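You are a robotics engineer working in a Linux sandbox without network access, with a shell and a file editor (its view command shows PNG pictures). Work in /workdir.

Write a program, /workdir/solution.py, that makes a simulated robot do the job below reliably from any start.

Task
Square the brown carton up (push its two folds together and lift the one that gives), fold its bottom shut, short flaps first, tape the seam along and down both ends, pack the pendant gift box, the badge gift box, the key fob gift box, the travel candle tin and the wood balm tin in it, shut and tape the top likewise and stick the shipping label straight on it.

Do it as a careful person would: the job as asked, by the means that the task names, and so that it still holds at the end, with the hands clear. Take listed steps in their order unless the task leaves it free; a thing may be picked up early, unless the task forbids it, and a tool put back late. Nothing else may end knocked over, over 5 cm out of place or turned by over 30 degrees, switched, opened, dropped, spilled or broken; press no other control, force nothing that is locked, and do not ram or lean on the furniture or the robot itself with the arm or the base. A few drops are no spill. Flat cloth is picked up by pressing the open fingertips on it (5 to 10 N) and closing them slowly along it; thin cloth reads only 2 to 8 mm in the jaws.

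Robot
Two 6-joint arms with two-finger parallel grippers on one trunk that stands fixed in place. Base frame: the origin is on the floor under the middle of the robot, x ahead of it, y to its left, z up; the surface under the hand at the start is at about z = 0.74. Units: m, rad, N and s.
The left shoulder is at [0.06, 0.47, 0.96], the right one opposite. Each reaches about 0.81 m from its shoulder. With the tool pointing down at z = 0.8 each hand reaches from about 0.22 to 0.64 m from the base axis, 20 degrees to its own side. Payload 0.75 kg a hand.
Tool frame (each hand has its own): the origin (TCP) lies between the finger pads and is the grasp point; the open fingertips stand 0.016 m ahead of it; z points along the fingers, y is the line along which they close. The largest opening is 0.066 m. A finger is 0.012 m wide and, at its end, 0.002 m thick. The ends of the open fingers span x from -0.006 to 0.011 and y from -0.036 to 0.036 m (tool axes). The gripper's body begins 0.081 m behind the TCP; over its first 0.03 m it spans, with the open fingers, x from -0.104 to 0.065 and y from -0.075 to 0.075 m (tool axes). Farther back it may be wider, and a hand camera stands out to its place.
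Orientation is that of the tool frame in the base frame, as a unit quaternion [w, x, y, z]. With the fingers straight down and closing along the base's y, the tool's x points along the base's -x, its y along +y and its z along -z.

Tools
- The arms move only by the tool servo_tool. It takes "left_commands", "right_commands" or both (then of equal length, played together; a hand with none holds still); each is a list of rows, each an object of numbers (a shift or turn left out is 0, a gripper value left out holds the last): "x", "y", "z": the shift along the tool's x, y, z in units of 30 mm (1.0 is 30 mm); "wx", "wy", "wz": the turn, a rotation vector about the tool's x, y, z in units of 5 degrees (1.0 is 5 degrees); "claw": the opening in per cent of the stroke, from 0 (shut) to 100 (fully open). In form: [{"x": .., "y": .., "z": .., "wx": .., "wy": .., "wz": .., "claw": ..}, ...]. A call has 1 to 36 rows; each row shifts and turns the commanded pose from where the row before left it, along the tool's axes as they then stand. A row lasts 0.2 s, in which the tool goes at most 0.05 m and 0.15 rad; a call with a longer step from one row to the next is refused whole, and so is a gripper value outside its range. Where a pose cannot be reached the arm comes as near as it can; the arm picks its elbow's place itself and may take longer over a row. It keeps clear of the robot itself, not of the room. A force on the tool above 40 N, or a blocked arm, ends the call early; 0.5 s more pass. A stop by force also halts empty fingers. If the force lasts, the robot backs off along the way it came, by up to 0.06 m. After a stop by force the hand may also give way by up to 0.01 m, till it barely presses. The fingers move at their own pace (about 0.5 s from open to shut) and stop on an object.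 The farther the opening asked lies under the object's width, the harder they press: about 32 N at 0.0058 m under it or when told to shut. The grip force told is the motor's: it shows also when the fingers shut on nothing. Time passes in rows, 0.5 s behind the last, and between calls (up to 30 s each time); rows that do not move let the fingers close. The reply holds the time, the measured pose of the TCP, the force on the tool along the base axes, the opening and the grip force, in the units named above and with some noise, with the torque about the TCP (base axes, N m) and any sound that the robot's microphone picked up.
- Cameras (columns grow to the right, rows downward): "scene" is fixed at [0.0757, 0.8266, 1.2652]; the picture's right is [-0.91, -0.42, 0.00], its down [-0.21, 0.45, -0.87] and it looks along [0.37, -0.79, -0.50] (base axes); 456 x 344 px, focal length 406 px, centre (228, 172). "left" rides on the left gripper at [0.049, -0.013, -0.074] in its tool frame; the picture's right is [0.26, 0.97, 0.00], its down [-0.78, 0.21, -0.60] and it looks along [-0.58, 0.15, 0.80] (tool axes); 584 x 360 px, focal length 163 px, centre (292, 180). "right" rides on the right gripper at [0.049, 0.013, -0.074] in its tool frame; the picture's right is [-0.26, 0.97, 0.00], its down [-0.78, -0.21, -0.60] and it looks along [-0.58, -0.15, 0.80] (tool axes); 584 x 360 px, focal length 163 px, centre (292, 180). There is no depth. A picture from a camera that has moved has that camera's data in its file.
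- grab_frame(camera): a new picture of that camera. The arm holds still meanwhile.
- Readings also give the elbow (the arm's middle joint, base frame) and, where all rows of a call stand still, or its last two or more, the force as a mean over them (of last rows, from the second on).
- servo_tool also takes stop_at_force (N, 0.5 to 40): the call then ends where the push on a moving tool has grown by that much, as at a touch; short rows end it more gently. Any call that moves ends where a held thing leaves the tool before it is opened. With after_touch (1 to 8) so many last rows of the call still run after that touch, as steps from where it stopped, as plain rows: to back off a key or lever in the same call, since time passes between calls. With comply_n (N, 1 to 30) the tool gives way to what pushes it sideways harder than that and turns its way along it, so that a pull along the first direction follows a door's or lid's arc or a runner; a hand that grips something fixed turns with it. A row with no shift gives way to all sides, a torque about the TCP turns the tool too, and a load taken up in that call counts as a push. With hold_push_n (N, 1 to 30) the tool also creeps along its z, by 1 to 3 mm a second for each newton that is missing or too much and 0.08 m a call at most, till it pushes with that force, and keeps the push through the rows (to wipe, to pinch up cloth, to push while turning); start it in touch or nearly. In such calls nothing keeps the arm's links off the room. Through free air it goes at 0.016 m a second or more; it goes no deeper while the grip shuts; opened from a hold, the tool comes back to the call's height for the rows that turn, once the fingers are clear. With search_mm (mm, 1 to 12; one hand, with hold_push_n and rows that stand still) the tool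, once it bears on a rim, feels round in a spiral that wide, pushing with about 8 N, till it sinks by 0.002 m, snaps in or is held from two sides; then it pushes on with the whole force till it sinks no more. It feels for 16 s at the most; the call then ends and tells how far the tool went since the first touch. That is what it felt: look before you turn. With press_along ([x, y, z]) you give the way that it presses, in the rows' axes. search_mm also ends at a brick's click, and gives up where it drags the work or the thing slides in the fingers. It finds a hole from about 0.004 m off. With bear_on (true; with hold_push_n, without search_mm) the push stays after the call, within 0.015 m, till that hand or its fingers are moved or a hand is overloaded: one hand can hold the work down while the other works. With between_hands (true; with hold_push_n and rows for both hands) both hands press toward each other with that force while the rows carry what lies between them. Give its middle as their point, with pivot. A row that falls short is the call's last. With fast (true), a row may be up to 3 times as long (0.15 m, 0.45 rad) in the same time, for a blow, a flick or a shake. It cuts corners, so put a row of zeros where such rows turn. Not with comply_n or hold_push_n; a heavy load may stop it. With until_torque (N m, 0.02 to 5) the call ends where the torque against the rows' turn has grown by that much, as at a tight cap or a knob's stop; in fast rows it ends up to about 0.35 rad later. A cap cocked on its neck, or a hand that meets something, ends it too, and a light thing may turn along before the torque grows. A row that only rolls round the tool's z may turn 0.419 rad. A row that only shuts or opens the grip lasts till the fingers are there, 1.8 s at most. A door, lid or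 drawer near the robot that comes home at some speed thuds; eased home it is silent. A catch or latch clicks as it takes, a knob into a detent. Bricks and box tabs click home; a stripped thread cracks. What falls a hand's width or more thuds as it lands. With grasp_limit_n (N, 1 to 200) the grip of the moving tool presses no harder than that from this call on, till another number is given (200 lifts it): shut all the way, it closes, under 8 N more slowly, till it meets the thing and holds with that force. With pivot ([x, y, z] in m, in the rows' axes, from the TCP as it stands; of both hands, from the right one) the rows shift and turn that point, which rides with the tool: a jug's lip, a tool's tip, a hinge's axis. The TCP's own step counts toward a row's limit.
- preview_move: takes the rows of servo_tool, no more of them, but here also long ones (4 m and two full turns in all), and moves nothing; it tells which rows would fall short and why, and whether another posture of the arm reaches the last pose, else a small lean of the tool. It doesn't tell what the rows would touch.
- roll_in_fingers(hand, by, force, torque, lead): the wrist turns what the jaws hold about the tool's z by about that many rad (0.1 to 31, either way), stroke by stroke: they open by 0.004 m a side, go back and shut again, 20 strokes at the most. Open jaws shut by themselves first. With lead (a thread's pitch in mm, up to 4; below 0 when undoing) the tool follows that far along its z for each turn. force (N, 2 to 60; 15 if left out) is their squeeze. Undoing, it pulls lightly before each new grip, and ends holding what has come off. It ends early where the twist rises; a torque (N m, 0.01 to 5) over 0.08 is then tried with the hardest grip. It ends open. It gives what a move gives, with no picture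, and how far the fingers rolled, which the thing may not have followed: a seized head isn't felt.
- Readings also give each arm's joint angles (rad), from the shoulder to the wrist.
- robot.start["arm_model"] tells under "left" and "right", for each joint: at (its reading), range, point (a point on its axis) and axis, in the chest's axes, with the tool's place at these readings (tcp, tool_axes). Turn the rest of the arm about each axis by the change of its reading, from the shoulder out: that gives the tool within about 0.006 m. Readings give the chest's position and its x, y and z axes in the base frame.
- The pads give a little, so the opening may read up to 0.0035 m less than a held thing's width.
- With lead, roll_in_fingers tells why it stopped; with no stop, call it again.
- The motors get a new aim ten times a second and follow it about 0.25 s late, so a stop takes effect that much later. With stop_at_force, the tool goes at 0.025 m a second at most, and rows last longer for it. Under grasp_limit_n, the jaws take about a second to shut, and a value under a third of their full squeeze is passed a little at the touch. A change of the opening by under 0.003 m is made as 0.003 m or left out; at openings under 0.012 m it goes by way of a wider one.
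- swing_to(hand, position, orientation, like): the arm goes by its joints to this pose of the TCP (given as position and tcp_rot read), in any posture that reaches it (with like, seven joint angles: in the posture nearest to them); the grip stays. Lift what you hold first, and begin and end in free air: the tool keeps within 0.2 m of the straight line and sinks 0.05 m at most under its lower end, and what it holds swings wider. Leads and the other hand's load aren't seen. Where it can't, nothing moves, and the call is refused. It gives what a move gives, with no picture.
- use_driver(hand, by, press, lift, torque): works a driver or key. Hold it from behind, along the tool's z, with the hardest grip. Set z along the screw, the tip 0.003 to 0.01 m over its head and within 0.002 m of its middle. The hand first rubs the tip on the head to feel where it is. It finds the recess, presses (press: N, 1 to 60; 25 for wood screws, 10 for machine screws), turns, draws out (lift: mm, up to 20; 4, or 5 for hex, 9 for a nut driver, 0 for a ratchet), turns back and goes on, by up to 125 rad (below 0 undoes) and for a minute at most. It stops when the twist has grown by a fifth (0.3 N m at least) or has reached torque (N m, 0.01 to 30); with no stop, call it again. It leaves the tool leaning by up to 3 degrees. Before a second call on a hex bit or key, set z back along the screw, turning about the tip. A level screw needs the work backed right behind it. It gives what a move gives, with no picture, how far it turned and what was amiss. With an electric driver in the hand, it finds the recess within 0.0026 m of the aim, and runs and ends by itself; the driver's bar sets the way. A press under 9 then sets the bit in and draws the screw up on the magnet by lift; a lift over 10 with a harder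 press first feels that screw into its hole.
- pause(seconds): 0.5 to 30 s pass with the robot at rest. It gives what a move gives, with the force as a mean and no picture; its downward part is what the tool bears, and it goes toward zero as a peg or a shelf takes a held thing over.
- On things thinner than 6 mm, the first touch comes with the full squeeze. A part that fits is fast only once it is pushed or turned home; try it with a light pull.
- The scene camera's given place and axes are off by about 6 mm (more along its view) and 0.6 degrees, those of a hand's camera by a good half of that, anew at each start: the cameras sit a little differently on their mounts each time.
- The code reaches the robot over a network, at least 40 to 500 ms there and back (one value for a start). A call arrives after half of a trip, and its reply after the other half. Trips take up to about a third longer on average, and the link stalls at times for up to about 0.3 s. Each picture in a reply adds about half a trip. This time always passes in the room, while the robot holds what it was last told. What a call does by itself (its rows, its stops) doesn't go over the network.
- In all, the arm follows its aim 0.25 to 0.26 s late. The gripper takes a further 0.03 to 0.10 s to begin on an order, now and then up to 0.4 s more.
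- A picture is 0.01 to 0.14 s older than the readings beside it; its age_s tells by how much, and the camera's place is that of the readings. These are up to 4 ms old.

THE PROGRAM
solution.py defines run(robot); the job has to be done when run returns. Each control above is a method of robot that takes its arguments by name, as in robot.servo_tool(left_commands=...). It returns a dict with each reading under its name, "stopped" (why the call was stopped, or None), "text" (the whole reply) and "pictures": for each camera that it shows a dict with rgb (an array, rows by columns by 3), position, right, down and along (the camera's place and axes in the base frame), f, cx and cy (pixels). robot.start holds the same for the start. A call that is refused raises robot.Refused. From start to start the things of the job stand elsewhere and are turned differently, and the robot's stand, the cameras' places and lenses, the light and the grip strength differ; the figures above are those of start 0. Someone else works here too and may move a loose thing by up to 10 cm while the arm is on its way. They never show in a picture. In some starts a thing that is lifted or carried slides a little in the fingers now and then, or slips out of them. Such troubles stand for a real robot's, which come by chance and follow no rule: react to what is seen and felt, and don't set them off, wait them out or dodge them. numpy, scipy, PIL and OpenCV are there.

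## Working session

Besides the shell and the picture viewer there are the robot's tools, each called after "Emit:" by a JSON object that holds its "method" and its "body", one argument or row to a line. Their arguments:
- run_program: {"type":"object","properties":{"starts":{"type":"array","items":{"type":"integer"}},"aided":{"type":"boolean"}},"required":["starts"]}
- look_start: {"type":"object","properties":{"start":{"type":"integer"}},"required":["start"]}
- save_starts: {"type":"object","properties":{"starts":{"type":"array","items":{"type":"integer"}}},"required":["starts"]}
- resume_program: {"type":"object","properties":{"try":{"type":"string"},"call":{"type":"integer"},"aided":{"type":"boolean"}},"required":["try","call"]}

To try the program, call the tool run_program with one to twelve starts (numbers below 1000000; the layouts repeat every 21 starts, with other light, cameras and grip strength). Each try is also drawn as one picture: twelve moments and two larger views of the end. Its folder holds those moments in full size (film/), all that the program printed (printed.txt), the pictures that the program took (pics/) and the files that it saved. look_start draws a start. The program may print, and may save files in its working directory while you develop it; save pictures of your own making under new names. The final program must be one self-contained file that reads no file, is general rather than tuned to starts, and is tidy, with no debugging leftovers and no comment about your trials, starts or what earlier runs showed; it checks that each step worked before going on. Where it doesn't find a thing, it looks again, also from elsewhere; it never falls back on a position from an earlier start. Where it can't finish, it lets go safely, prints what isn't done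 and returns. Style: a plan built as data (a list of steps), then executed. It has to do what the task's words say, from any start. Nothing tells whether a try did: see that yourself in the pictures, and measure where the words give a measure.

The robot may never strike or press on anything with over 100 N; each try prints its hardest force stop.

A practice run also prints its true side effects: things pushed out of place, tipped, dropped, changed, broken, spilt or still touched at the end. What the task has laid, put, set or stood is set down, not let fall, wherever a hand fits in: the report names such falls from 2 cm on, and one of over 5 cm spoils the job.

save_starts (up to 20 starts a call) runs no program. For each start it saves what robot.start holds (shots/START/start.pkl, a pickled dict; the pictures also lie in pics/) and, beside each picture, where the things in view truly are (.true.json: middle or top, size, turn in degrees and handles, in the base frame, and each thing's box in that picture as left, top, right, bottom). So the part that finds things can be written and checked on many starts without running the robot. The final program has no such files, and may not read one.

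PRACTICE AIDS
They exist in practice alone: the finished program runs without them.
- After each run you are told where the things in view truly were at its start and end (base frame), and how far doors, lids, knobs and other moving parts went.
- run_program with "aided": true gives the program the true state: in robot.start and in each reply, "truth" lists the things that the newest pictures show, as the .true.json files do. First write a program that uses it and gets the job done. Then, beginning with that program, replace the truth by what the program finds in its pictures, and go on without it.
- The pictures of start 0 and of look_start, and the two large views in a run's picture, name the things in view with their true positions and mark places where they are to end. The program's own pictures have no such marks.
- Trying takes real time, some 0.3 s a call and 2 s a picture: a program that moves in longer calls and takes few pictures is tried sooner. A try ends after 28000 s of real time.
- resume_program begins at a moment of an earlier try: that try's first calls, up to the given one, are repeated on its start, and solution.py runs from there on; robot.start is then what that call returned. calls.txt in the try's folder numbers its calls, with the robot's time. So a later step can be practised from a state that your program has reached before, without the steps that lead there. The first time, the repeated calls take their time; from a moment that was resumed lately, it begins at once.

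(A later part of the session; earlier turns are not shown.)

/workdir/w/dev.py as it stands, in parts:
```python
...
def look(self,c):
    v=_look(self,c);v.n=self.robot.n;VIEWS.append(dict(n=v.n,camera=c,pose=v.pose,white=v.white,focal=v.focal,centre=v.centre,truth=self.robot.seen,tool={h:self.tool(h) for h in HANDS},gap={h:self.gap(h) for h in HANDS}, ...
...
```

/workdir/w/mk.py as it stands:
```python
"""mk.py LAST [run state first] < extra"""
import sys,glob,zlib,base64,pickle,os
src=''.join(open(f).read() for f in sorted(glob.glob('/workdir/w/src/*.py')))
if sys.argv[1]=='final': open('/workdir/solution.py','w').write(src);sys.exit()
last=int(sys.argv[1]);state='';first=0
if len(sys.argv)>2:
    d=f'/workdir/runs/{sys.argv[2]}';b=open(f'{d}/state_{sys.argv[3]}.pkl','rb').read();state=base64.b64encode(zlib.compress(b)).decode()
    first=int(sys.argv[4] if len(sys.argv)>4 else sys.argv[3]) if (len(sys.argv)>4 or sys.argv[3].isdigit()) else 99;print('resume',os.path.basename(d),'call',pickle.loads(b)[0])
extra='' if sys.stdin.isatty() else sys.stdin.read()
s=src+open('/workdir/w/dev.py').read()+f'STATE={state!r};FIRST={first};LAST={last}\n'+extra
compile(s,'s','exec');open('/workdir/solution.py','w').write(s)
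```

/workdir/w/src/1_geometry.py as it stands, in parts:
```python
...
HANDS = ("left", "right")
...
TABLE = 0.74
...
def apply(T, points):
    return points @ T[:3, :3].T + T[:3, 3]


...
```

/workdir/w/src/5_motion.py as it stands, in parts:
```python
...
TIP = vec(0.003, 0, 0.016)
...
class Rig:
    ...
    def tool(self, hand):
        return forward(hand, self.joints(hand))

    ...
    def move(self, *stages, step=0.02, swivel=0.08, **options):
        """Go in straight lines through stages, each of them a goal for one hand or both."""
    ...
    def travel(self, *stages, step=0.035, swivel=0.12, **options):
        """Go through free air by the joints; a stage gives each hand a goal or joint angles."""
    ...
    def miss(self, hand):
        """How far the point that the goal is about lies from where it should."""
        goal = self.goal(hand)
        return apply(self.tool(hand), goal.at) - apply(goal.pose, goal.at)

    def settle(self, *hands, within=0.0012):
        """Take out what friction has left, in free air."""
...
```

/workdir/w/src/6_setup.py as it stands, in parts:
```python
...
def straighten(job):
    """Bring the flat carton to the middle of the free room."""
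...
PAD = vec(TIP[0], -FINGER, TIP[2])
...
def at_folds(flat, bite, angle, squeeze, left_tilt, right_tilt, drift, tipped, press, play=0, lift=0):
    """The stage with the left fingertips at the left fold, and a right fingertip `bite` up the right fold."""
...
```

Emit:
{"method": "run_program", "body": {
  "starts": [1,2,3,10,11,12],
  "aided": true
}}

```text
start 1: the program ran to its end; ended at 216 s after 139 calls; force stops 0; side effects: none; picture: runs/096_start1/film.png
truly, at the start (base frame, m): brown carton middle [0.396, 0.104, 0.742], turned -77.0 degrees; pendant gift box middle [0.313, 0.293, 0.753], turned -87.0 degrees; brown carton inside top [0.353, 0.094, 0.818], turned -77.0 degrees; badge gift box middle [0.294, 0.399, 0.756], turned -114.0 degrees; key fob gift box middle [0.428, 0.289, 0.751], turned -84.0 degrees; travel candle tin middle [0.387, 0.386, 0.759], turned -90.0 degrees; wood balm tin middle [0.414, -0.441, 0.752], turned -93.0 degrees; shipping label middle [0.516, 0.389, 0.815], turned -98.0 degrees; label feeder middle [0.542, 0.386, 0.777], turned -98.0 degrees; brown carton back bottom flap middle [0.345, -0.062, 0.751], turned to 0.0 degrees (shut 90.0, open 0.0); brown carton front bottom flap middle [0.31, 0.084, 0.742], turned to 0.0 degrees (shut 90.0, open 0.0); brown carton left bottom flap middle [0.306, 0.119, 0.748], turned to 0.0 degrees (shut 90.0, open 0.0); brown carton back wall middle [0.431, -0.041, 0.751], turned to 178.0 degrees (shut 90.0, open 0.0); brown carton left wall middle [0.388, 0.139, 0.748], turned to 2.0 degrees (shut 90.0, open 0.0); brown carton left top flap middle [0.471, 0.158, 0.748], turned to 0.0 degrees (shut 90.0, open 0.0); brown carton back top flap middle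 [0.518, -0.021, 0.751], turned to 0.0 degrees (shut 90.0, open 0.0)
truly, at the end (base frame, m): brown carton middle [0.454, 0.041, 0.742], turned -90.0 degrees; pendant gift box middle [0.313, 0.293, 0.753], turned -87.0 degrees; brown carton inside top [0.409, 0.041, 0.818], turned -90.0 degrees; badge gift box middle [0.294, 0.399, 0.756], turned -114.0 degrees; key fob gift box middle [0.428, 0.289, 0.751], turned -84.0 degrees; travel candle tin middle [0.387, 0.386, 0.759], turned -90.0 degrees; wood balm tin middle [0.414, -0.441, 0.752], turned -93.0 degrees; shipping label middle [0.516, 0.389, 0.815], turned -98.0 degrees; red tape gun middle [0.449, -0.284, 0.769], turned 5.0 degrees; label feeder middle [0.542, 0.386, 0.777], turned -98.0 degrees; brown carton right bottom flap middle [0.368, -0.143, 0.754], turned to 0.1 degrees (shut 90.0, open 0.0); brown carton right wall middle [0.453, -0.143, 0.754], turned to 9.0 degrees (shut 90.0, open 0.0); brown carton back bottom flap middle [0.364, -0.107, 0.769], turned to 0.6 degrees (shut 90.0, open 0.0); brown carton back wall middle [0.453, -0.107, 0.769], turned to 171.0 degrees (shut 90.0, open 0.0); brown carton left bottom flap middle [0.369, 0.078, 0.757], turned to 0.4 degrees (shut 90.0, open 0.0); brown carton left wall middle [0.454, 0.078, 0.757], turned to 9.0 degrees (shut 90.0, open 0.0)
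truly, parts that move: brown carton back bottom flap turns from 90 (shut) to 0 (open) degrees: 0 at the start, 0 to 0.6 on the way, 0.6 at the end; brown carton front bottom flap turns from 90 (shut) to 0 (open) degrees: 0 at the start, 0 to 0.3 on the way, 0.3 at the end; brown carton left bottom flap turns from 90 (shut) to 0 (open) degrees: 0 at the start, 0 to 0.6 on the way, 0.4 at the end; brown carton back wall turns from 90 (shut) to 0 (open) degrees: 178 at the start, 151.3 to 178 on the way, 171 at the end; brown carton left wall turns from 90 (shut) to 0 (open) degrees: 2 at the start, 2 to 28.7 on the way, 9 at the end; brown carton left top flap turns from 90 (shut) to 0 (open) degrees: 0 at the start, 0 to 0.7 on the way, 0.7 at the end; brown carton back top flap turns from 90 (shut) to 0 (open) degrees: 0 at the start, 0 to 0.7 on the way, 0.7 at the end; brown carton front top flap turns from 90 (shut) to 0 (open) degrees: 0 at the start, -0.5 to 0 on the way, -0.5 at the end
 [0]span 14span -7    # 75 STOP row 20 (left hand): the arm was blocked (hand on something outside); the c
    # 78 STOP row 5 (left hand): the arm was blocked (hand on something outside); the co
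    # 81 STOP row 5 (left hand): the arm was blocked (hand on something outside); the co
    # 84 STOP row 5 (right hand): the arm was blocked (hand on something outside); the c
    # 87 STOP row 5 (right hand): the arm was blocked (hand on something outside); the c
Could not square the carton up: stopped in row 5 (right hand): the arm was blocked (hand on something outside); the commanded pose is now the measured one.
   FAILED at call 89 ['square_up:1028', 'move:757', 'play:1760', 'play:745']
 >> 90  front [0.449, 0.019, 0.831] yaw 1.0 tilt 10 est [409.9  93.2 742. ] 2.2 2 w 20.0
Could not square the carton up: the flat carton is lost from sight.
   FAILED at call 109 ['square_up:1026', 'open_walls:1009', 'straighten:970', 'refind_flat:948']
 >> 110  front [0.454, 0.041, 0.742] yaw 0.0 tilt 0 est [409.9  93.2 742. ] 2.2 2 w 9.0
Could not square the carton up: the flat carton is lost from sight.
   FAILED at call 126 ['square_up:1026', 'open_walls:1009', 'straighten:970', 'refind_flat:948']
 >> 127  front [0.454, 0.041, 0.742] yaw 0.0 tilt 0 est [409.9  93.2 742. ] 2.2 2 w 9.0
GAVE UP

start 2: the program ran to its end; ended at 185 s after 102 calls; force stops 0; side effects: none; picture: runs/096_start2/film.png
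truly, at the start (base frame, m): brown carton middle [0.48, 0.103, 0.742], turned -115.0 degrees; pendant gift box middle [0.355, 0.309, 0.753], turned -100.0 degrees; brown carton inside top [0.44, 0.122, 0.818], turned -115.0 degrees; badge gift box middle [0.441, 0.414, 0.756], turned -115.0 degrees; key fob gift box middle [0.484, 0.3, 0.751], turned -106.0 degrees; travel candle tin middle [0.577, 0.385, 0.759], turned -77.0 degrees; wood balm tin middle [0.595, -0.412, 0.752], turned -123.0 degrees; shipping label middle [0.675, 0.254, 0.815], turned -87.0 degrees; brown carton back bottom flap middle [0.336, 0.005, 0.751], turned to 0.0 degrees (shut 90.0, open 0.0); brown carton back wall middle [0.416, -0.033, 0.751], turned to 178.0 degrees (shut 90.0, open 0.0); brown carton back top flap middle [0.496, -0.071, 0.751], turned to 0.0 degrees (shut 90.0, open 0.0); brown carton front bottom flap middle [0.4, 0.141, 0.742], turned to 0.0 degrees (shut 90.0, open 0.0); brown carton left bottom flap middle [0.419, 0.171, 0.748], turned to 0.0 degrees (shut 90.0, open 0.0); brown carton left wall middle [0.496, 0.135, 0.748], turned to 2.0 degrees (shut 90.0, open 0.0); brown carton front top flap middle [0.561, 0.065, 0.742], turned to 0.0 degrees (shut 90.0, open 0.0); brown carton left top flap middle [0.572, 0.098, 0.748], turned to 0.0 degrees (shut 90.0, open 0.0)
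truly, at the end (base frame, m): brown carton middle [0.368, -0.134, 0.866], turned -44.0 degrees; pendant gift box middle [0.355, 0.309, 0.753], turned -100.0 degrees; brown carton inside top [0.421, -0.079, 0.911], turned -44.0 degrees; badge gift box middle [0.441, 0.414, 0.756], turned -115.0 degrees; key fob gift box middle [0.484, 0.3, 0.751], turned -106.0 degrees; travel candle tin middle [0.577, 0.385, 0.759], turned -77.0 degrees; wood balm tin middle [0.595, -0.412, 0.752], turned -123.0 degrees; shipping label middle [0.675, 0.254, 0.815], turned -87.0 degrees; brown carton front bottom flap middle [0.368, -0.134, 0.955], turned to 0.0 degrees (shut 90.0, open 0.0); brown carton right bottom flap middle [0.476, -0.13, 0.908], turned to 97.3 degrees (shut 90.0, open 0.0); brown carton left bottom flap middle [0.368, -0.029, 0.909], turned to 97.0 degrees (shut 90.0, open 0.0); brown carton back bottom flap middle [0.476, -0.025, 0.955], turned to 0.0 degrees (shut 90.0, open 0.0); brown carton left wall middle [0.341, -0.003, 0.866], turned to 88.6 degrees (shut 90.0, open 0.0); brown carton right wall middle [0.503, -0.157, 0.866], turned to 88.6 degrees (shut 90.0, open 0.0); brown carton back wall middle [0.476, -0.025, 0.866], turned to 91.4 degrees (shut 90.0, open 0.0); brown carton front top flap middle [0.368, -0.134, 0.778], turned to 0.7 degrees (shut 90.0, open 0.0)
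truly, parts that move: brown carton back bottom flap turns from 90 (shut) to 0 (open) degrees: 0 at the start, 0 to 0 on the way, 0 at the end; brown carton back wall turns from 90 (shut) to 0 (open) degrees: 178 at the start, 45 to 178 on the way, 91.4 at the end; brown carton back top flap turns from 90 (shut) to 0 (open) degrees: 0 at the start, 0 to 0 on the way, 0 at the end; brown carton front bottom flap turns from 90 (shut) to 0 (open) degrees: 0 at the start, 0 to 0 on the way, 0 at the end; brown carton left bottom flap turns from 90 (shut) to 0 (open) degrees: 0 at the start, 0 to 172 on the way, 97 at the end; brown carton left wall turns from 90 (shut) to 0 (open) degrees: 2 at the start, 2 to 135 on the way, 88.6 at the end; brown carton front top flap turns from 90 (shut) to 0 (open) degrees: 0 at the start, 0 to 0.7 on the way, 0.7 at the end; brown carton left top flap turns from 90 (shut) to 0 (open) degrees: 0 at the start, 0 to 0 on the way, 0 at the end
 [0]span 5 m0.83 [1] >> 69  front [0.409, -0.003, 0.742] yaw 0.0 tilt 0 est [409.5   0.1 742. ] 0.4 79 w 78.6
 z1,8 m0.94 [2] >> 84  c 380,-2,866 y-3 e 1,2,-0 0.1 w 89.4
 m0.94 [3] >> 102  c 422,-80,866 y46 e 2,2,-0 0.6 w 88.6

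start 3: the program ran to its end; ended at 346 s after 181 calls; force stops 0; side effects: none; picture: runs/096_start3/film.png
truly, at the start (base frame, m): brown carton middle [0.391, 0.121, 0.742], turned -74.0 degrees; pendant gift box middle [0.346, 0.309, 0.753], turned -72.0 degrees; brown carton inside top [0.349, 0.109, 0.818], turned -74.0 degrees; badge gift box middle [0.292, 0.403, 0.756], turned -103.0 degrees; key fob gift box middle [0.441, 0.336, 0.751], turned -98.0 degrees; travel candle tin middle [0.418, 0.423, 0.759], turned -100.0 degrees; wood balm tin middle [0.551, -0.4, 0.752], turned -93.0 degrees; shipping label middle [0.555, 0.34, 0.815], turned -60.0 degrees; brown carton back bottom flap middle [0.348, -0.047, 0.751], turned to 0.0 degrees (shut 90.0, open 0.0); brown carton front bottom flap middle [0.306, 0.097, 0.742], turned to 0.0 degrees (shut 90.0, open 0.0); brown carton left bottom flap middle [0.3, 0.131, 0.748], turned to 0.0 degrees (shut 90.0, open 0.0); brown carton back wall middle [0.433, -0.023, 0.751], turned to 178.0 degrees (shut 90.0, open 0.0); label feeder middle [0.577, 0.353, 0.777], turned -60.0 degrees; brown carton left wall middle [0.382, 0.155, 0.748], turned to 2.0 degrees (shut 90.0, open 0.0); brown carton left top flap middle [0.463, 0.179, 0.748], turned to 0.0 degrees (shut 90.0, open 0.0); brown carton front top flap middle [0.477, 0.146, 0.742], turned to 0.0 degrees (shut 90.0, open 0.0)
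truly, at the end (base frame, m): brown carton middle [0.368, -0.13, 0.866], turned -44.0 degrees; pendant gift box middle [0.346, 0.309, 0.753], turned -72.0 degrees; brown carton inside top [0.421, -0.075, 0.911], turned -44.0 degrees; badge gift box middle [0.292, 0.403, 0.756], turned -103.0 degrees; key fob gift box middle [0.441, 0.336, 0.751], turned -98.0 degrees; travel candle tin middle [0.418, 0.423, 0.759], turned -100.0 degrees; shipping label middle [0.555, 0.34, 0.815], turned -60.0 degrees; brown carton front bottom flap middle [0.368, -0.13, 0.955], turned to 0.1 degrees (shut 90.0, open 0.0); brown carton right bottom flap middle [0.477, -0.126, 0.908], turned to 98.2 degrees (shut 90.0, open 0.0); brown carton left bottom flap middle [0.368, -0.026, 0.908], turned to 98.0 degrees (shut 90.0, open 0.0); brown carton back bottom flap middle [0.477, -0.022, 0.955], turned to 0.1 degrees (shut 90.0, open 0.0); brown carton left wall middle [0.342, 0.001, 0.866], turned to 88.5 degrees (shut 90.0, open 0.0); brown carton right wall middle [0.504, -0.153, 0.866], turned to 88.5 degrees (shut 90.0, open 0.0); brown carton back wall middle [0.477, -0.022, 0.866], turned to 91.5 degrees (shut 90.0, open 0.0); brown carton front top flap middle [0.369, -0.13, 0.778], turned to 1.4 degrees (shut 90.0, open 0.0); red tape gun middle [0.449, -0.283, 0.769], turned 5.0 degrees
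truly, parts that move: brown carton back bottom flap turns from 90 (shut) to 0 (open) degrees: 0 at the start, 0 to 0.1 on the way, 0.1 at the end; brown carton front bottom flap turns from 90 (shut) to 0 (open) degrees: 0 at the start, 0 to 0.1 on the way, 0.1 at the end; brown carton left bottom flap turns from 90 (shut) to 0 (open) degrees: 0 at the start, 0 to 172 on the way, 98 at the end; brown carton back wall turns from 90 (shut) to 0 (open) degrees: 178 at the start, 45 to 178 on the way, 91.5 at the end; brown carton left wall turns from 90 (shut) to 0 (open) degrees: 2 at the start, 2 to 135 on the way, 88.5 at the end; brown carton left top flap turns from 90 (shut) to 0 (open) degrees: 0 at the start, 0 to 0 on the way, 0 at the end; brown carton front top flap turns from 90 (shut) to 0 (open) degrees: 0 at the start, 0 to 1.4 on the way, 1.4 at the end; brown carton back top flap turns from 90 (shut) to 0 (open) degrees: 0 at the start, 0 to 0.1 on the way, 0.1 at the end
 [0]span 18span 18span 19Could not square the carton up: the walls do not open.
   FAILED at call 85 ['square_up:1026', 'open_walls:1021']
 >> 86   w 2.0
span 19span 19span 2 m0.91 [1] >> 148  front [0.404, -0.01, 0.742] yaw 0.0 tilt 0 est [404.3 -10.  742. ] -0.6 78 w 78.9
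 z2,10 m1.00 [2] >> 163  c 384,1,866 y-1 e 2,-1,-0 -1.0 w 89.9
 m0.92 [3] >> 181  c 422,-76,866 y46 e -0,-0,-0 0.5 w 88.5

start 10: the program ran to its end; ended at 269 s after 136 calls; force stops 0; side effects: none; picture: runs/096_start10/film.png
truly, at the start (base frame, m): brown carton middle [0.425, 0.105, 0.742], turned -90.0 degrees; pendant gift box middle [0.31, 0.295, 0.753], turned -86.0 degrees; brown carton inside top [0.38, 0.105, 0.818], turned -90.0 degrees; badge gift box middle [0.315, 0.39, 0.756], turned -96.0 degrees; key fob gift box middle [0.395, 0.3, 0.751], turned -93.0 degrees; travel candle tin middle [0.405, 0.4, 0.759], turned -90.0 degrees; wood balm tin middle [0.435, -0.39, 0.752], turned -90.0 degrees; shipping label middle [0.54, 0.34, 0.815], turned -90.0 degrees; brown carton back bottom flap middle [0.336, -0.045, 0.751], turned to 0.0 degrees (shut 90.0, open 0.0); brown carton back wall middle [0.425, -0.045, 0.751], turned to 178.0 degrees (shut 90.0, open 0.0); brown carton front bottom flap middle [0.336, 0.105, 0.742], turned to 0.0 degrees (shut 90.0, open 0.0); brown carton left bottom flap middle [0.34, 0.14, 0.748], turned to 0.0 degrees (shut 90.0, open 0.0); brown carton left wall middle [0.425, 0.14, 0.748], turned to 2.0 degrees (shut 90.0, open 0.0); brown carton back top flap middle [0.514, -0.045, 0.751], turned to 0.0 degrees (shut 90.0, open 0.0); brown carton front top flap middle [0.514, 0.105, 0.742], turned to 0.0 degrees (shut 90.0, open 0.0); brown carton left top flap middle [0.51, 0.14, 0.748], turned to 0.0 degrees (shut 90.0, open 0.0)
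truly, at the end (base frame, m): brown carton middle [0.367, -0.13, 0.866], turned -44.0 degrees; pendant gift box middle [0.31, 0.295, 0.753], turned -86.0 degrees; brown carton inside top [0.42, -0.075, 0.911], turned -44.0 degrees; badge gift box middle [0.315, 0.39, 0.756], turned -96.0 degrees; key fob gift box middle [0.395, 0.3, 0.751], turned -93.0 degrees; travel candle tin middle [0.405, 0.4, 0.759], turned -90.0 degrees; wood balm tin middle [0.435, -0.39, 0.752], turned -90.0 degrees; shipping label middle [0.54, 0.34, 0.815], turned -90.0 degrees; brown carton front bottom flap middle [0.367, -0.13, 0.955], turned to 0.2 degrees (shut 90.0, open 0.0); brown carton right bottom flap middle [0.474, -0.128, 0.909], turned to 96.5 degrees (shut 90.0, open 0.0); brown carton left bottom flap middle [0.368, -0.025, 0.908], turned to 97.3 degrees (shut 90.0, open 0.0); brown carton left wall middle [0.341, 0.002, 0.866], turned to 89.0 degrees (shut 90.0, open 0.0); brown carton back bottom flap middle [0.476, -0.022, 0.955], turned to 0.0 degrees (shut 90.0, open 0.0); brown carton right wall middle [0.501, -0.154, 0.866], turned to 89.0 degrees (shut 90.0, open 0.0); brown carton back wall middle [0.476, -0.022, 0.866], turned to 91.0 degrees (shut 90.0, open 0.0); brown carton front top flap middle [0.367, -0.13, 0.778], turned to 1.3 degrees (shut 90.0, open 0.0)
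truly, parts that move: brown carton back bottom flap turns from 90 (shut) to 0 (open) degrees: 0 at the start, 0 to 0 on the way, 0 at the end; brown carton back wall turns from 90 (shut) to 0 (open) degrees: 178 at the start, 45 to 178 on the way, 91 at the end; brown carton front bottom flap turns from 90 (shut) to 0 (open) degrees: 0 at the start, 0 to 0.2 on the way, 0.2 at the end; brown carton left bottom flap turns from 90 (shut) to 0 (open) degrees: 0 at the start, 0 to 172 on the way, 97.3 at the end; brown carton left wall turns from 90 (shut) to 0 (open) degrees: 2 at the start, 2 to 135 on the way, 89 at the end; brown carton back top flap turns from 90 (shut) to 0 (open) degrees: 0 at the start, 0 to 0 on the way, 0 at the end; brown carton front top flap turns from 90 (shut) to 0 (open) degrees: 0 at the start, 0 to 1.3 on the way, 1.3 at the end; brown carton left top flap turns from 90 (shut) to 0 (open) degrees: 0 at the start, 0 to 0 on the way, 0 at the end
 [0]span 20span -20span 6 m0.81 [1] >> 101  front [0.409, -0.02, 0.742] yaw 1.0 tilt 0 est [411.8 -17.9 742. ] 0.4 79 w 79.3
 z3,1 m0.97 [2] >> 115  c 384,-0,866 y1 e 3,1,-0 0.1 w 88.5
    # 126 STOP row 1 (right hand): the held thing left the tool; the commanded pose is no
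 m0.89 [3] >> 136  c 421,-76,866 y45 e 3,-1,-0 0.0 w 89.0 rb 96

start 11: the program ran to its end; ended at 276 s after 166 calls; force stops 0; side effects: none; picture: runs/096_start11/film.png
truly, at the start (base frame, m): brown carton middle [0.425, 0.105, 0.742], turned -90.0 degrees; pendant gift box middle [0.31, 0.295, 0.753], turned -86.0 degrees; brown carton inside top [0.38, 0.105, 0.818], turned -90.0 degrees; badge gift box middle [0.315, 0.39, 0.756], turned -96.0 degrees; key fob gift box middle [0.395, 0.3, 0.751], turned -93.0 degrees; travel candle tin middle [0.405, 0.4, 0.759], turned -90.0 degrees; wood balm tin middle [0.435, -0.39, 0.752], turned -90.0 degrees; shipping label middle [0.54, 0.34, 0.815], turned -90.0 degrees; brown carton back bottom flap middle [0.336, -0.045, 0.751], turned to 0.0 degrees (shut 90.0, open 0.0); brown carton back wall middle [0.425, -0.045, 0.751], turned to 178.0 degrees (shut 90.0, open 0.0); brown carton front bottom flap middle [0.336, 0.105, 0.742], turned to 0.0 degrees (shut 90.0, open 0.0); brown carton back top flap middle [0.514, -0.045, 0.751], turned to 0.0 degrees (shut 90.0, open 0.0); brown carton left bottom flap middle [0.34, 0.14, 0.748], turned to 0.0 degrees (shut 90.0, open 0.0); label feeder middle [0.566, 0.34, 0.777], turned -90.0 degrees; brown carton left wall middle [0.425, 0.14, 0.748], turned to 2.0 degrees (shut 90.0, open 0.0); brown carton front top flap middle [0.514, 0.105, 0.742], turned to 0.0 degrees (shut 90.0, open 0.0)
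truly, at the end (base frame, m): brown carton middle [0.37, -0.134, 0.866], turned -45.0 degrees; pendant gift box middle [0.31, 0.295, 0.753], turned -86.0 degrees; brown carton inside top [0.424, -0.08, 0.911], turned -45.0 degrees; badge gift box middle [0.315, 0.39, 0.756], turned -96.0 degrees; key fob gift box middle [0.395, 0.3, 0.751], turned -93.0 degrees; travel candle tin middle [0.405, 0.4, 0.759], turned -90.0 degrees; wood balm tin middle [0.435, -0.39, 0.752], turned -90.0 degrees; shipping label middle [0.54, 0.34, 0.815], turned -90.0 degrees; brown carton front bottom flap middle [0.37, -0.134, 0.955], turned to 0.2 degrees (shut 90.0, open 0.0); brown carton right bottom flap middle [0.478, -0.132, 0.909], turned to 96.1 degrees (shut 90.0, open 0.0); brown carton left bottom flap middle [0.372, -0.029, 0.908], turned to 97.3 degrees (shut 90.0, open 0.0); brown carton left wall middle [0.345, -0.002, 0.866], turned to 88.8 degrees (shut 90.0, open 0.0); brown carton back bottom flap middle [0.48, -0.027, 0.955], turned to 0.0 degrees (shut 90.0, open 0.0); brown carton right wall middle [0.504, -0.159, 0.866], turned to 88.8 degrees (shut 90.0, open 0.0); brown carton front top flap middle [0.37, -0.134, 0.778], turned to 0.7 degrees (shut 90.0, open 0.0); brown carton back wall middle [0.48, -0.027, 0.866], turned to 91.2 degrees (shut 90.0, open 0.0)
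truly, parts that move: brown carton back bottom flap turns from 90 (shut) to 0 (open) degrees: 0 at the start, 0 to 0 on the way, 0 at the end; brown carton back wall turns from 90 (shut) to 0 (open) degrees: 178 at the start, 45 to 178 on the way, 91.2 at the end; brown carton front bottom flap turns from 90 (shut) to 0 (open) degrees: 0 at the start, 0 to 0.2 on the way, 0.2 at the end; brown carton back top flap turns from 90 (shut) to 0 (open) degrees: 0 at the start, 0 to 0 on the way, 0 at the end; brown carton left bottom flap turns from 90 (shut) to 0 (open) degrees: 0 at the start, 0 to 172 on the way, 97.3 at the end; brown carton left wall turns from 90 (shut) to 0 (open) degrees: 2 at the start, 2 to 135 on the way, 88.8 at the end; brown carton front top flap turns from 90 (shut) to 0 (open) degrees: 0 at the start, 0 to 0.7 on the way, 0.7 at the end; brown carton left top flap turns from 90 (shut) to 0 (open) degrees: 0 at the start, 0 to 0 on the way, 0 at the end
 [0]span 19span 18span 17Could not square the carton up: the walls do not open.
   FAILED at call 84 ['square_up:1026', 'open_walls:1021']
 >> 85  front [0.41, 0.105, 0.742] yaw 0.0 tilt 0 est [408.2 103.8 742. ] 0.2 2 w 2.0
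span 8 m0.85 [1] >> 130  front [0.411, -0.013, 0.742] yaw -1.0 tilt 0 est [408.2  -7.7 742. ] -1.0 78 w 77.8
 z1,10 m0.86 [2] >> 145  c 384,-2,866 y-2 e -2,4,-0 0.9 w 88.4
    # 153 STOP row 1 (right hand): the held thing left the tool; the commanded pose is no
 m0.90 [3] >> 166  c 425,-81,866 y45 e 2,7,-0 0.1 w 88.8 rb 96

start 12: the program ran to its end; ended at 390 s after 243 calls; force stops 0; side effects: none; picture: runs/096_start12/film.png
truly, at the start (base frame, m): brown carton middle [0.425, 0.105, 0.742], turned -90.0 degrees; pendant gift box middle [0.31, 0.295, 0.753], turned -86.0 degrees; brown carton inside top [0.38, 0.105, 0.818], turned -90.0 degrees; badge gift box middle [0.315, 0.39, 0.756], turned -96.0 degrees; key fob gift box middle [0.395, 0.3, 0.751], turned -93.0 degrees; travel candle tin middle [0.405, 0.4, 0.759], turned -90.0 degrees; wood balm tin middle [0.435, -0.39, 0.752], turned -90.0 degrees; shipping label middle [0.54, 0.34, 0.815], turned -90.0 degrees; brown carton back bottom flap middle [0.336, -0.045, 0.751], turned to 0.0 degrees (shut 90.0, open 0.0); brown carton back wall middle [0.425, -0.045, 0.751], turned to 178.0 degrees (shut 90.0, open 0.0); brown carton front bottom flap middle [0.336, 0.105, 0.742], turned to 0.0 degrees (shut 90.0, open 0.0); brown carton back top flap middle [0.514, -0.045, 0.751], turned to 0.0 degrees (shut 90.0, open 0.0); brown carton left bottom flap middle [0.34, 0.14, 0.748], turned to 0.0 degrees (shut 90.0, open 0.0); label feeder middle [0.566, 0.34, 0.777], turned -90.0 degrees; brown carton left wall middle [0.425, 0.14, 0.748], turned to 2.0 degrees (shut 90.0, open 0.0); brown carton front top flap middle [0.514, 0.105, 0.742], turned to 0.0 degrees (shut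 90.0, open 0.0)
truly, at the end (base frame, m): brown carton middle [0.411, 0.098, 0.742], turned -89.0 degrees; pendant gift box middle [0.31, 0.295, 0.753], turned -86.0 degrees; brown carton inside top [0.367, 0.097, 0.818], turned -89.0 degrees; badge gift box middle [0.315, 0.39, 0.756], turned -96.0 degrees; key fob gift box middle [0.395, 0.3, 0.751], turned -93.0 degrees; travel candle tin middle [0.405, 0.4, 0.759], turned -90.0 degrees; wood balm tin middle [0.435, -0.39, 0.752], turned -90.0 degrees; shipping label middle [0.54, 0.34, 0.815], turned -90.0 degrees; red tape gun middle [0.449, -0.283, 0.769], turned 5.0 degrees; label feeder middle [0.566, 0.34, 0.777], turned -90.0 degrees; brown carton left bottom flap middle [0.325, 0.131, 0.748], turned to 0.0 degrees (shut 90.0, open 0.0); brown carton left wall middle [0.41, 0.133, 0.748], turned to 2.0 degrees (shut 90.0, open 0.0); brown carton right bottom flap middle [0.331, -0.089, 0.744], turned to 0.0 degrees (shut 90.0, open 0.0); brown carton left top flap middle [0.495, 0.135, 0.748], turned to 0.0 degrees (shut 90.0, open 0.0); brown carton front bottom flap middle [0.322, 0.096, 0.742], turned to 0.1 degrees (shut 90.0, open 0.0); brown carton right wall middle [0.416, -0.087, 0.744], turned to 2.0 degrees (shut 90.0, open 0.0)
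truly, parts that move: brown carton back bottom flap turns from 90 (shut) to 0 (open) degrees: 0 at the start, 0 to 0 on the way, 0 at the end; brown carton back wall turns from 90 (shut) to 0 (open) degrees: 178 at the start, 165.4 to 178 on the way, 178 at the end; brown carton front bottom flap turns from 90 (shut) to 0 (open) degrees: 0 at the start, 0 to 0.1 on the way, 0.1 at the end; brown carton back top flap turns from 90 (shut) to 0 (open) degrees: 0 at the start, 0 to 0 on the way, 0 at the end; brown carton left bottom flap turns from 90 (shut) to 0 (open) degrees: 0 at the start, 0 to 0 on the way, 0 at the end; brown carton left wall turns from 90 (shut) to 0 (open) degrees: 2 at the start, 2 to 14.6 on the way, 2 at the end; brown carton front top flap turns from 90 (shut) to 0 (open) degrees: 0 at the start, 0 to 0 on the way, 0 at the end; brown carton left top flap turns from 90 (shut) to 0 (open) degrees: 0 at the start, 0 to 0 on the way, 0 at the end
 [0]span -27span -27span 19Could not square the carton up: the walls do not open.
   FAILED at call 101 ['square_up:1026', 'open_walls:1021']
 >> 102  front [0.409, 0.099, 0.742] yaw 1.0 tilt 0 est [409.1  92.2 742. ] 0.7 2 w 2.0
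span 18span -26span 19Could not square the carton up: the walls do not open.
   FAILED at call 160 ['square_up:1026', 'open_walls:1021']
 >> 161  front [0.408, 0.099, 0.742] yaw 1.0 tilt 0 est [408.4  93.4 742. ] 0.4 2 w 2.0
span -25span -24span 19Could not square the carton up: the walls do not open.
   FAILED at call 227 ['square_up:1026', 'open_walls:1021']
 >> 228  front [0.411, 0.098, 0.742] yaw 1.0 tilt 0 est [411.3  92.3 742. ] 0.5 2 w 2.0
GAVE UP
```

```bash
cd /workdir; cat > /tmp/e2.py <<'E'
def wall(job):
    r=job.rig;r.look('scene');T=r.robot.T;w=[t['now'] if 'back' not in k else 180-t['now'] for k,t in T.items() if 'wall' in k and t['n']==r.robot.n]
    if not w: r.look('left');w=[t['now'] if 'back' not in k else 180-t['now'] for k,t in T.items() if 'wall' in k and t['n']==r.robot.n]
    return w[0]
def trial(job,h,lc=0,forces=(9,13,17,21)):
    rig=job.rig;straighten(job);zr=lambda:apply(rig.tool('right'),PAD)[2]-TABLE
    H=lambda bite,a,s,press,play=0,lift=0:at_folds(job.carton,bite,a,s,32,20,0,0,press,play,lift)
    rig.travel(H(0,2,0,0,.012,.1), claw={"left": lc, "right": 100})
    rig.move(H(0,2,0,0,.012,.012));rig.settle(*HANDS)
    g=H(-.0052,2,0,4,.012);g['right']=replace(g['right'],push=-4*Z);rig.move(g,step=.004);z0=zr();zl=apply(rig.tool('left'),TIP)[2]-TABLE
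    bite=z0+h-.0052
    rig.move({'right':H(bite,2,0,4,.012)['right']},step=.004);rig.settle('right',within=.0007)
    rig.move(H(bite,2,0,4,.002),step=.004);z1=zr()
    rig.move(H(bite,2,5,8),step=.004);print('\nh%.1f c%d z0 %.1f zl %.1f at %.1f %.1f'%(h*1e3,lc,z0*1e3,zl*1e3,(z1-z0)*1e3,(zr()-z0)*1e3),end=' ')
    for s in forces:
        rig.move(H(bite,5,s,8),step=.004);w=wall(job)
        if rig.miss('right')[1]>.012: print('slip%d'%s,end='');break
        if w>3.2: print('OPEN%d'%s,end='');break
    rig.move(H(bite,2,4,4),H(bite,2,0,0,.012),H(bite,2,0,0,.012,.1),step=.008)
E
(cat /tmp/e2.py; cat <<'E'
def extra(job):
    for lc in (0,6):
        for h in (.003,.005,.0065,.008,.0095): trial(job,h,lc)
E
) | python3 w/mk.py 0
```

```text
(no output)
```

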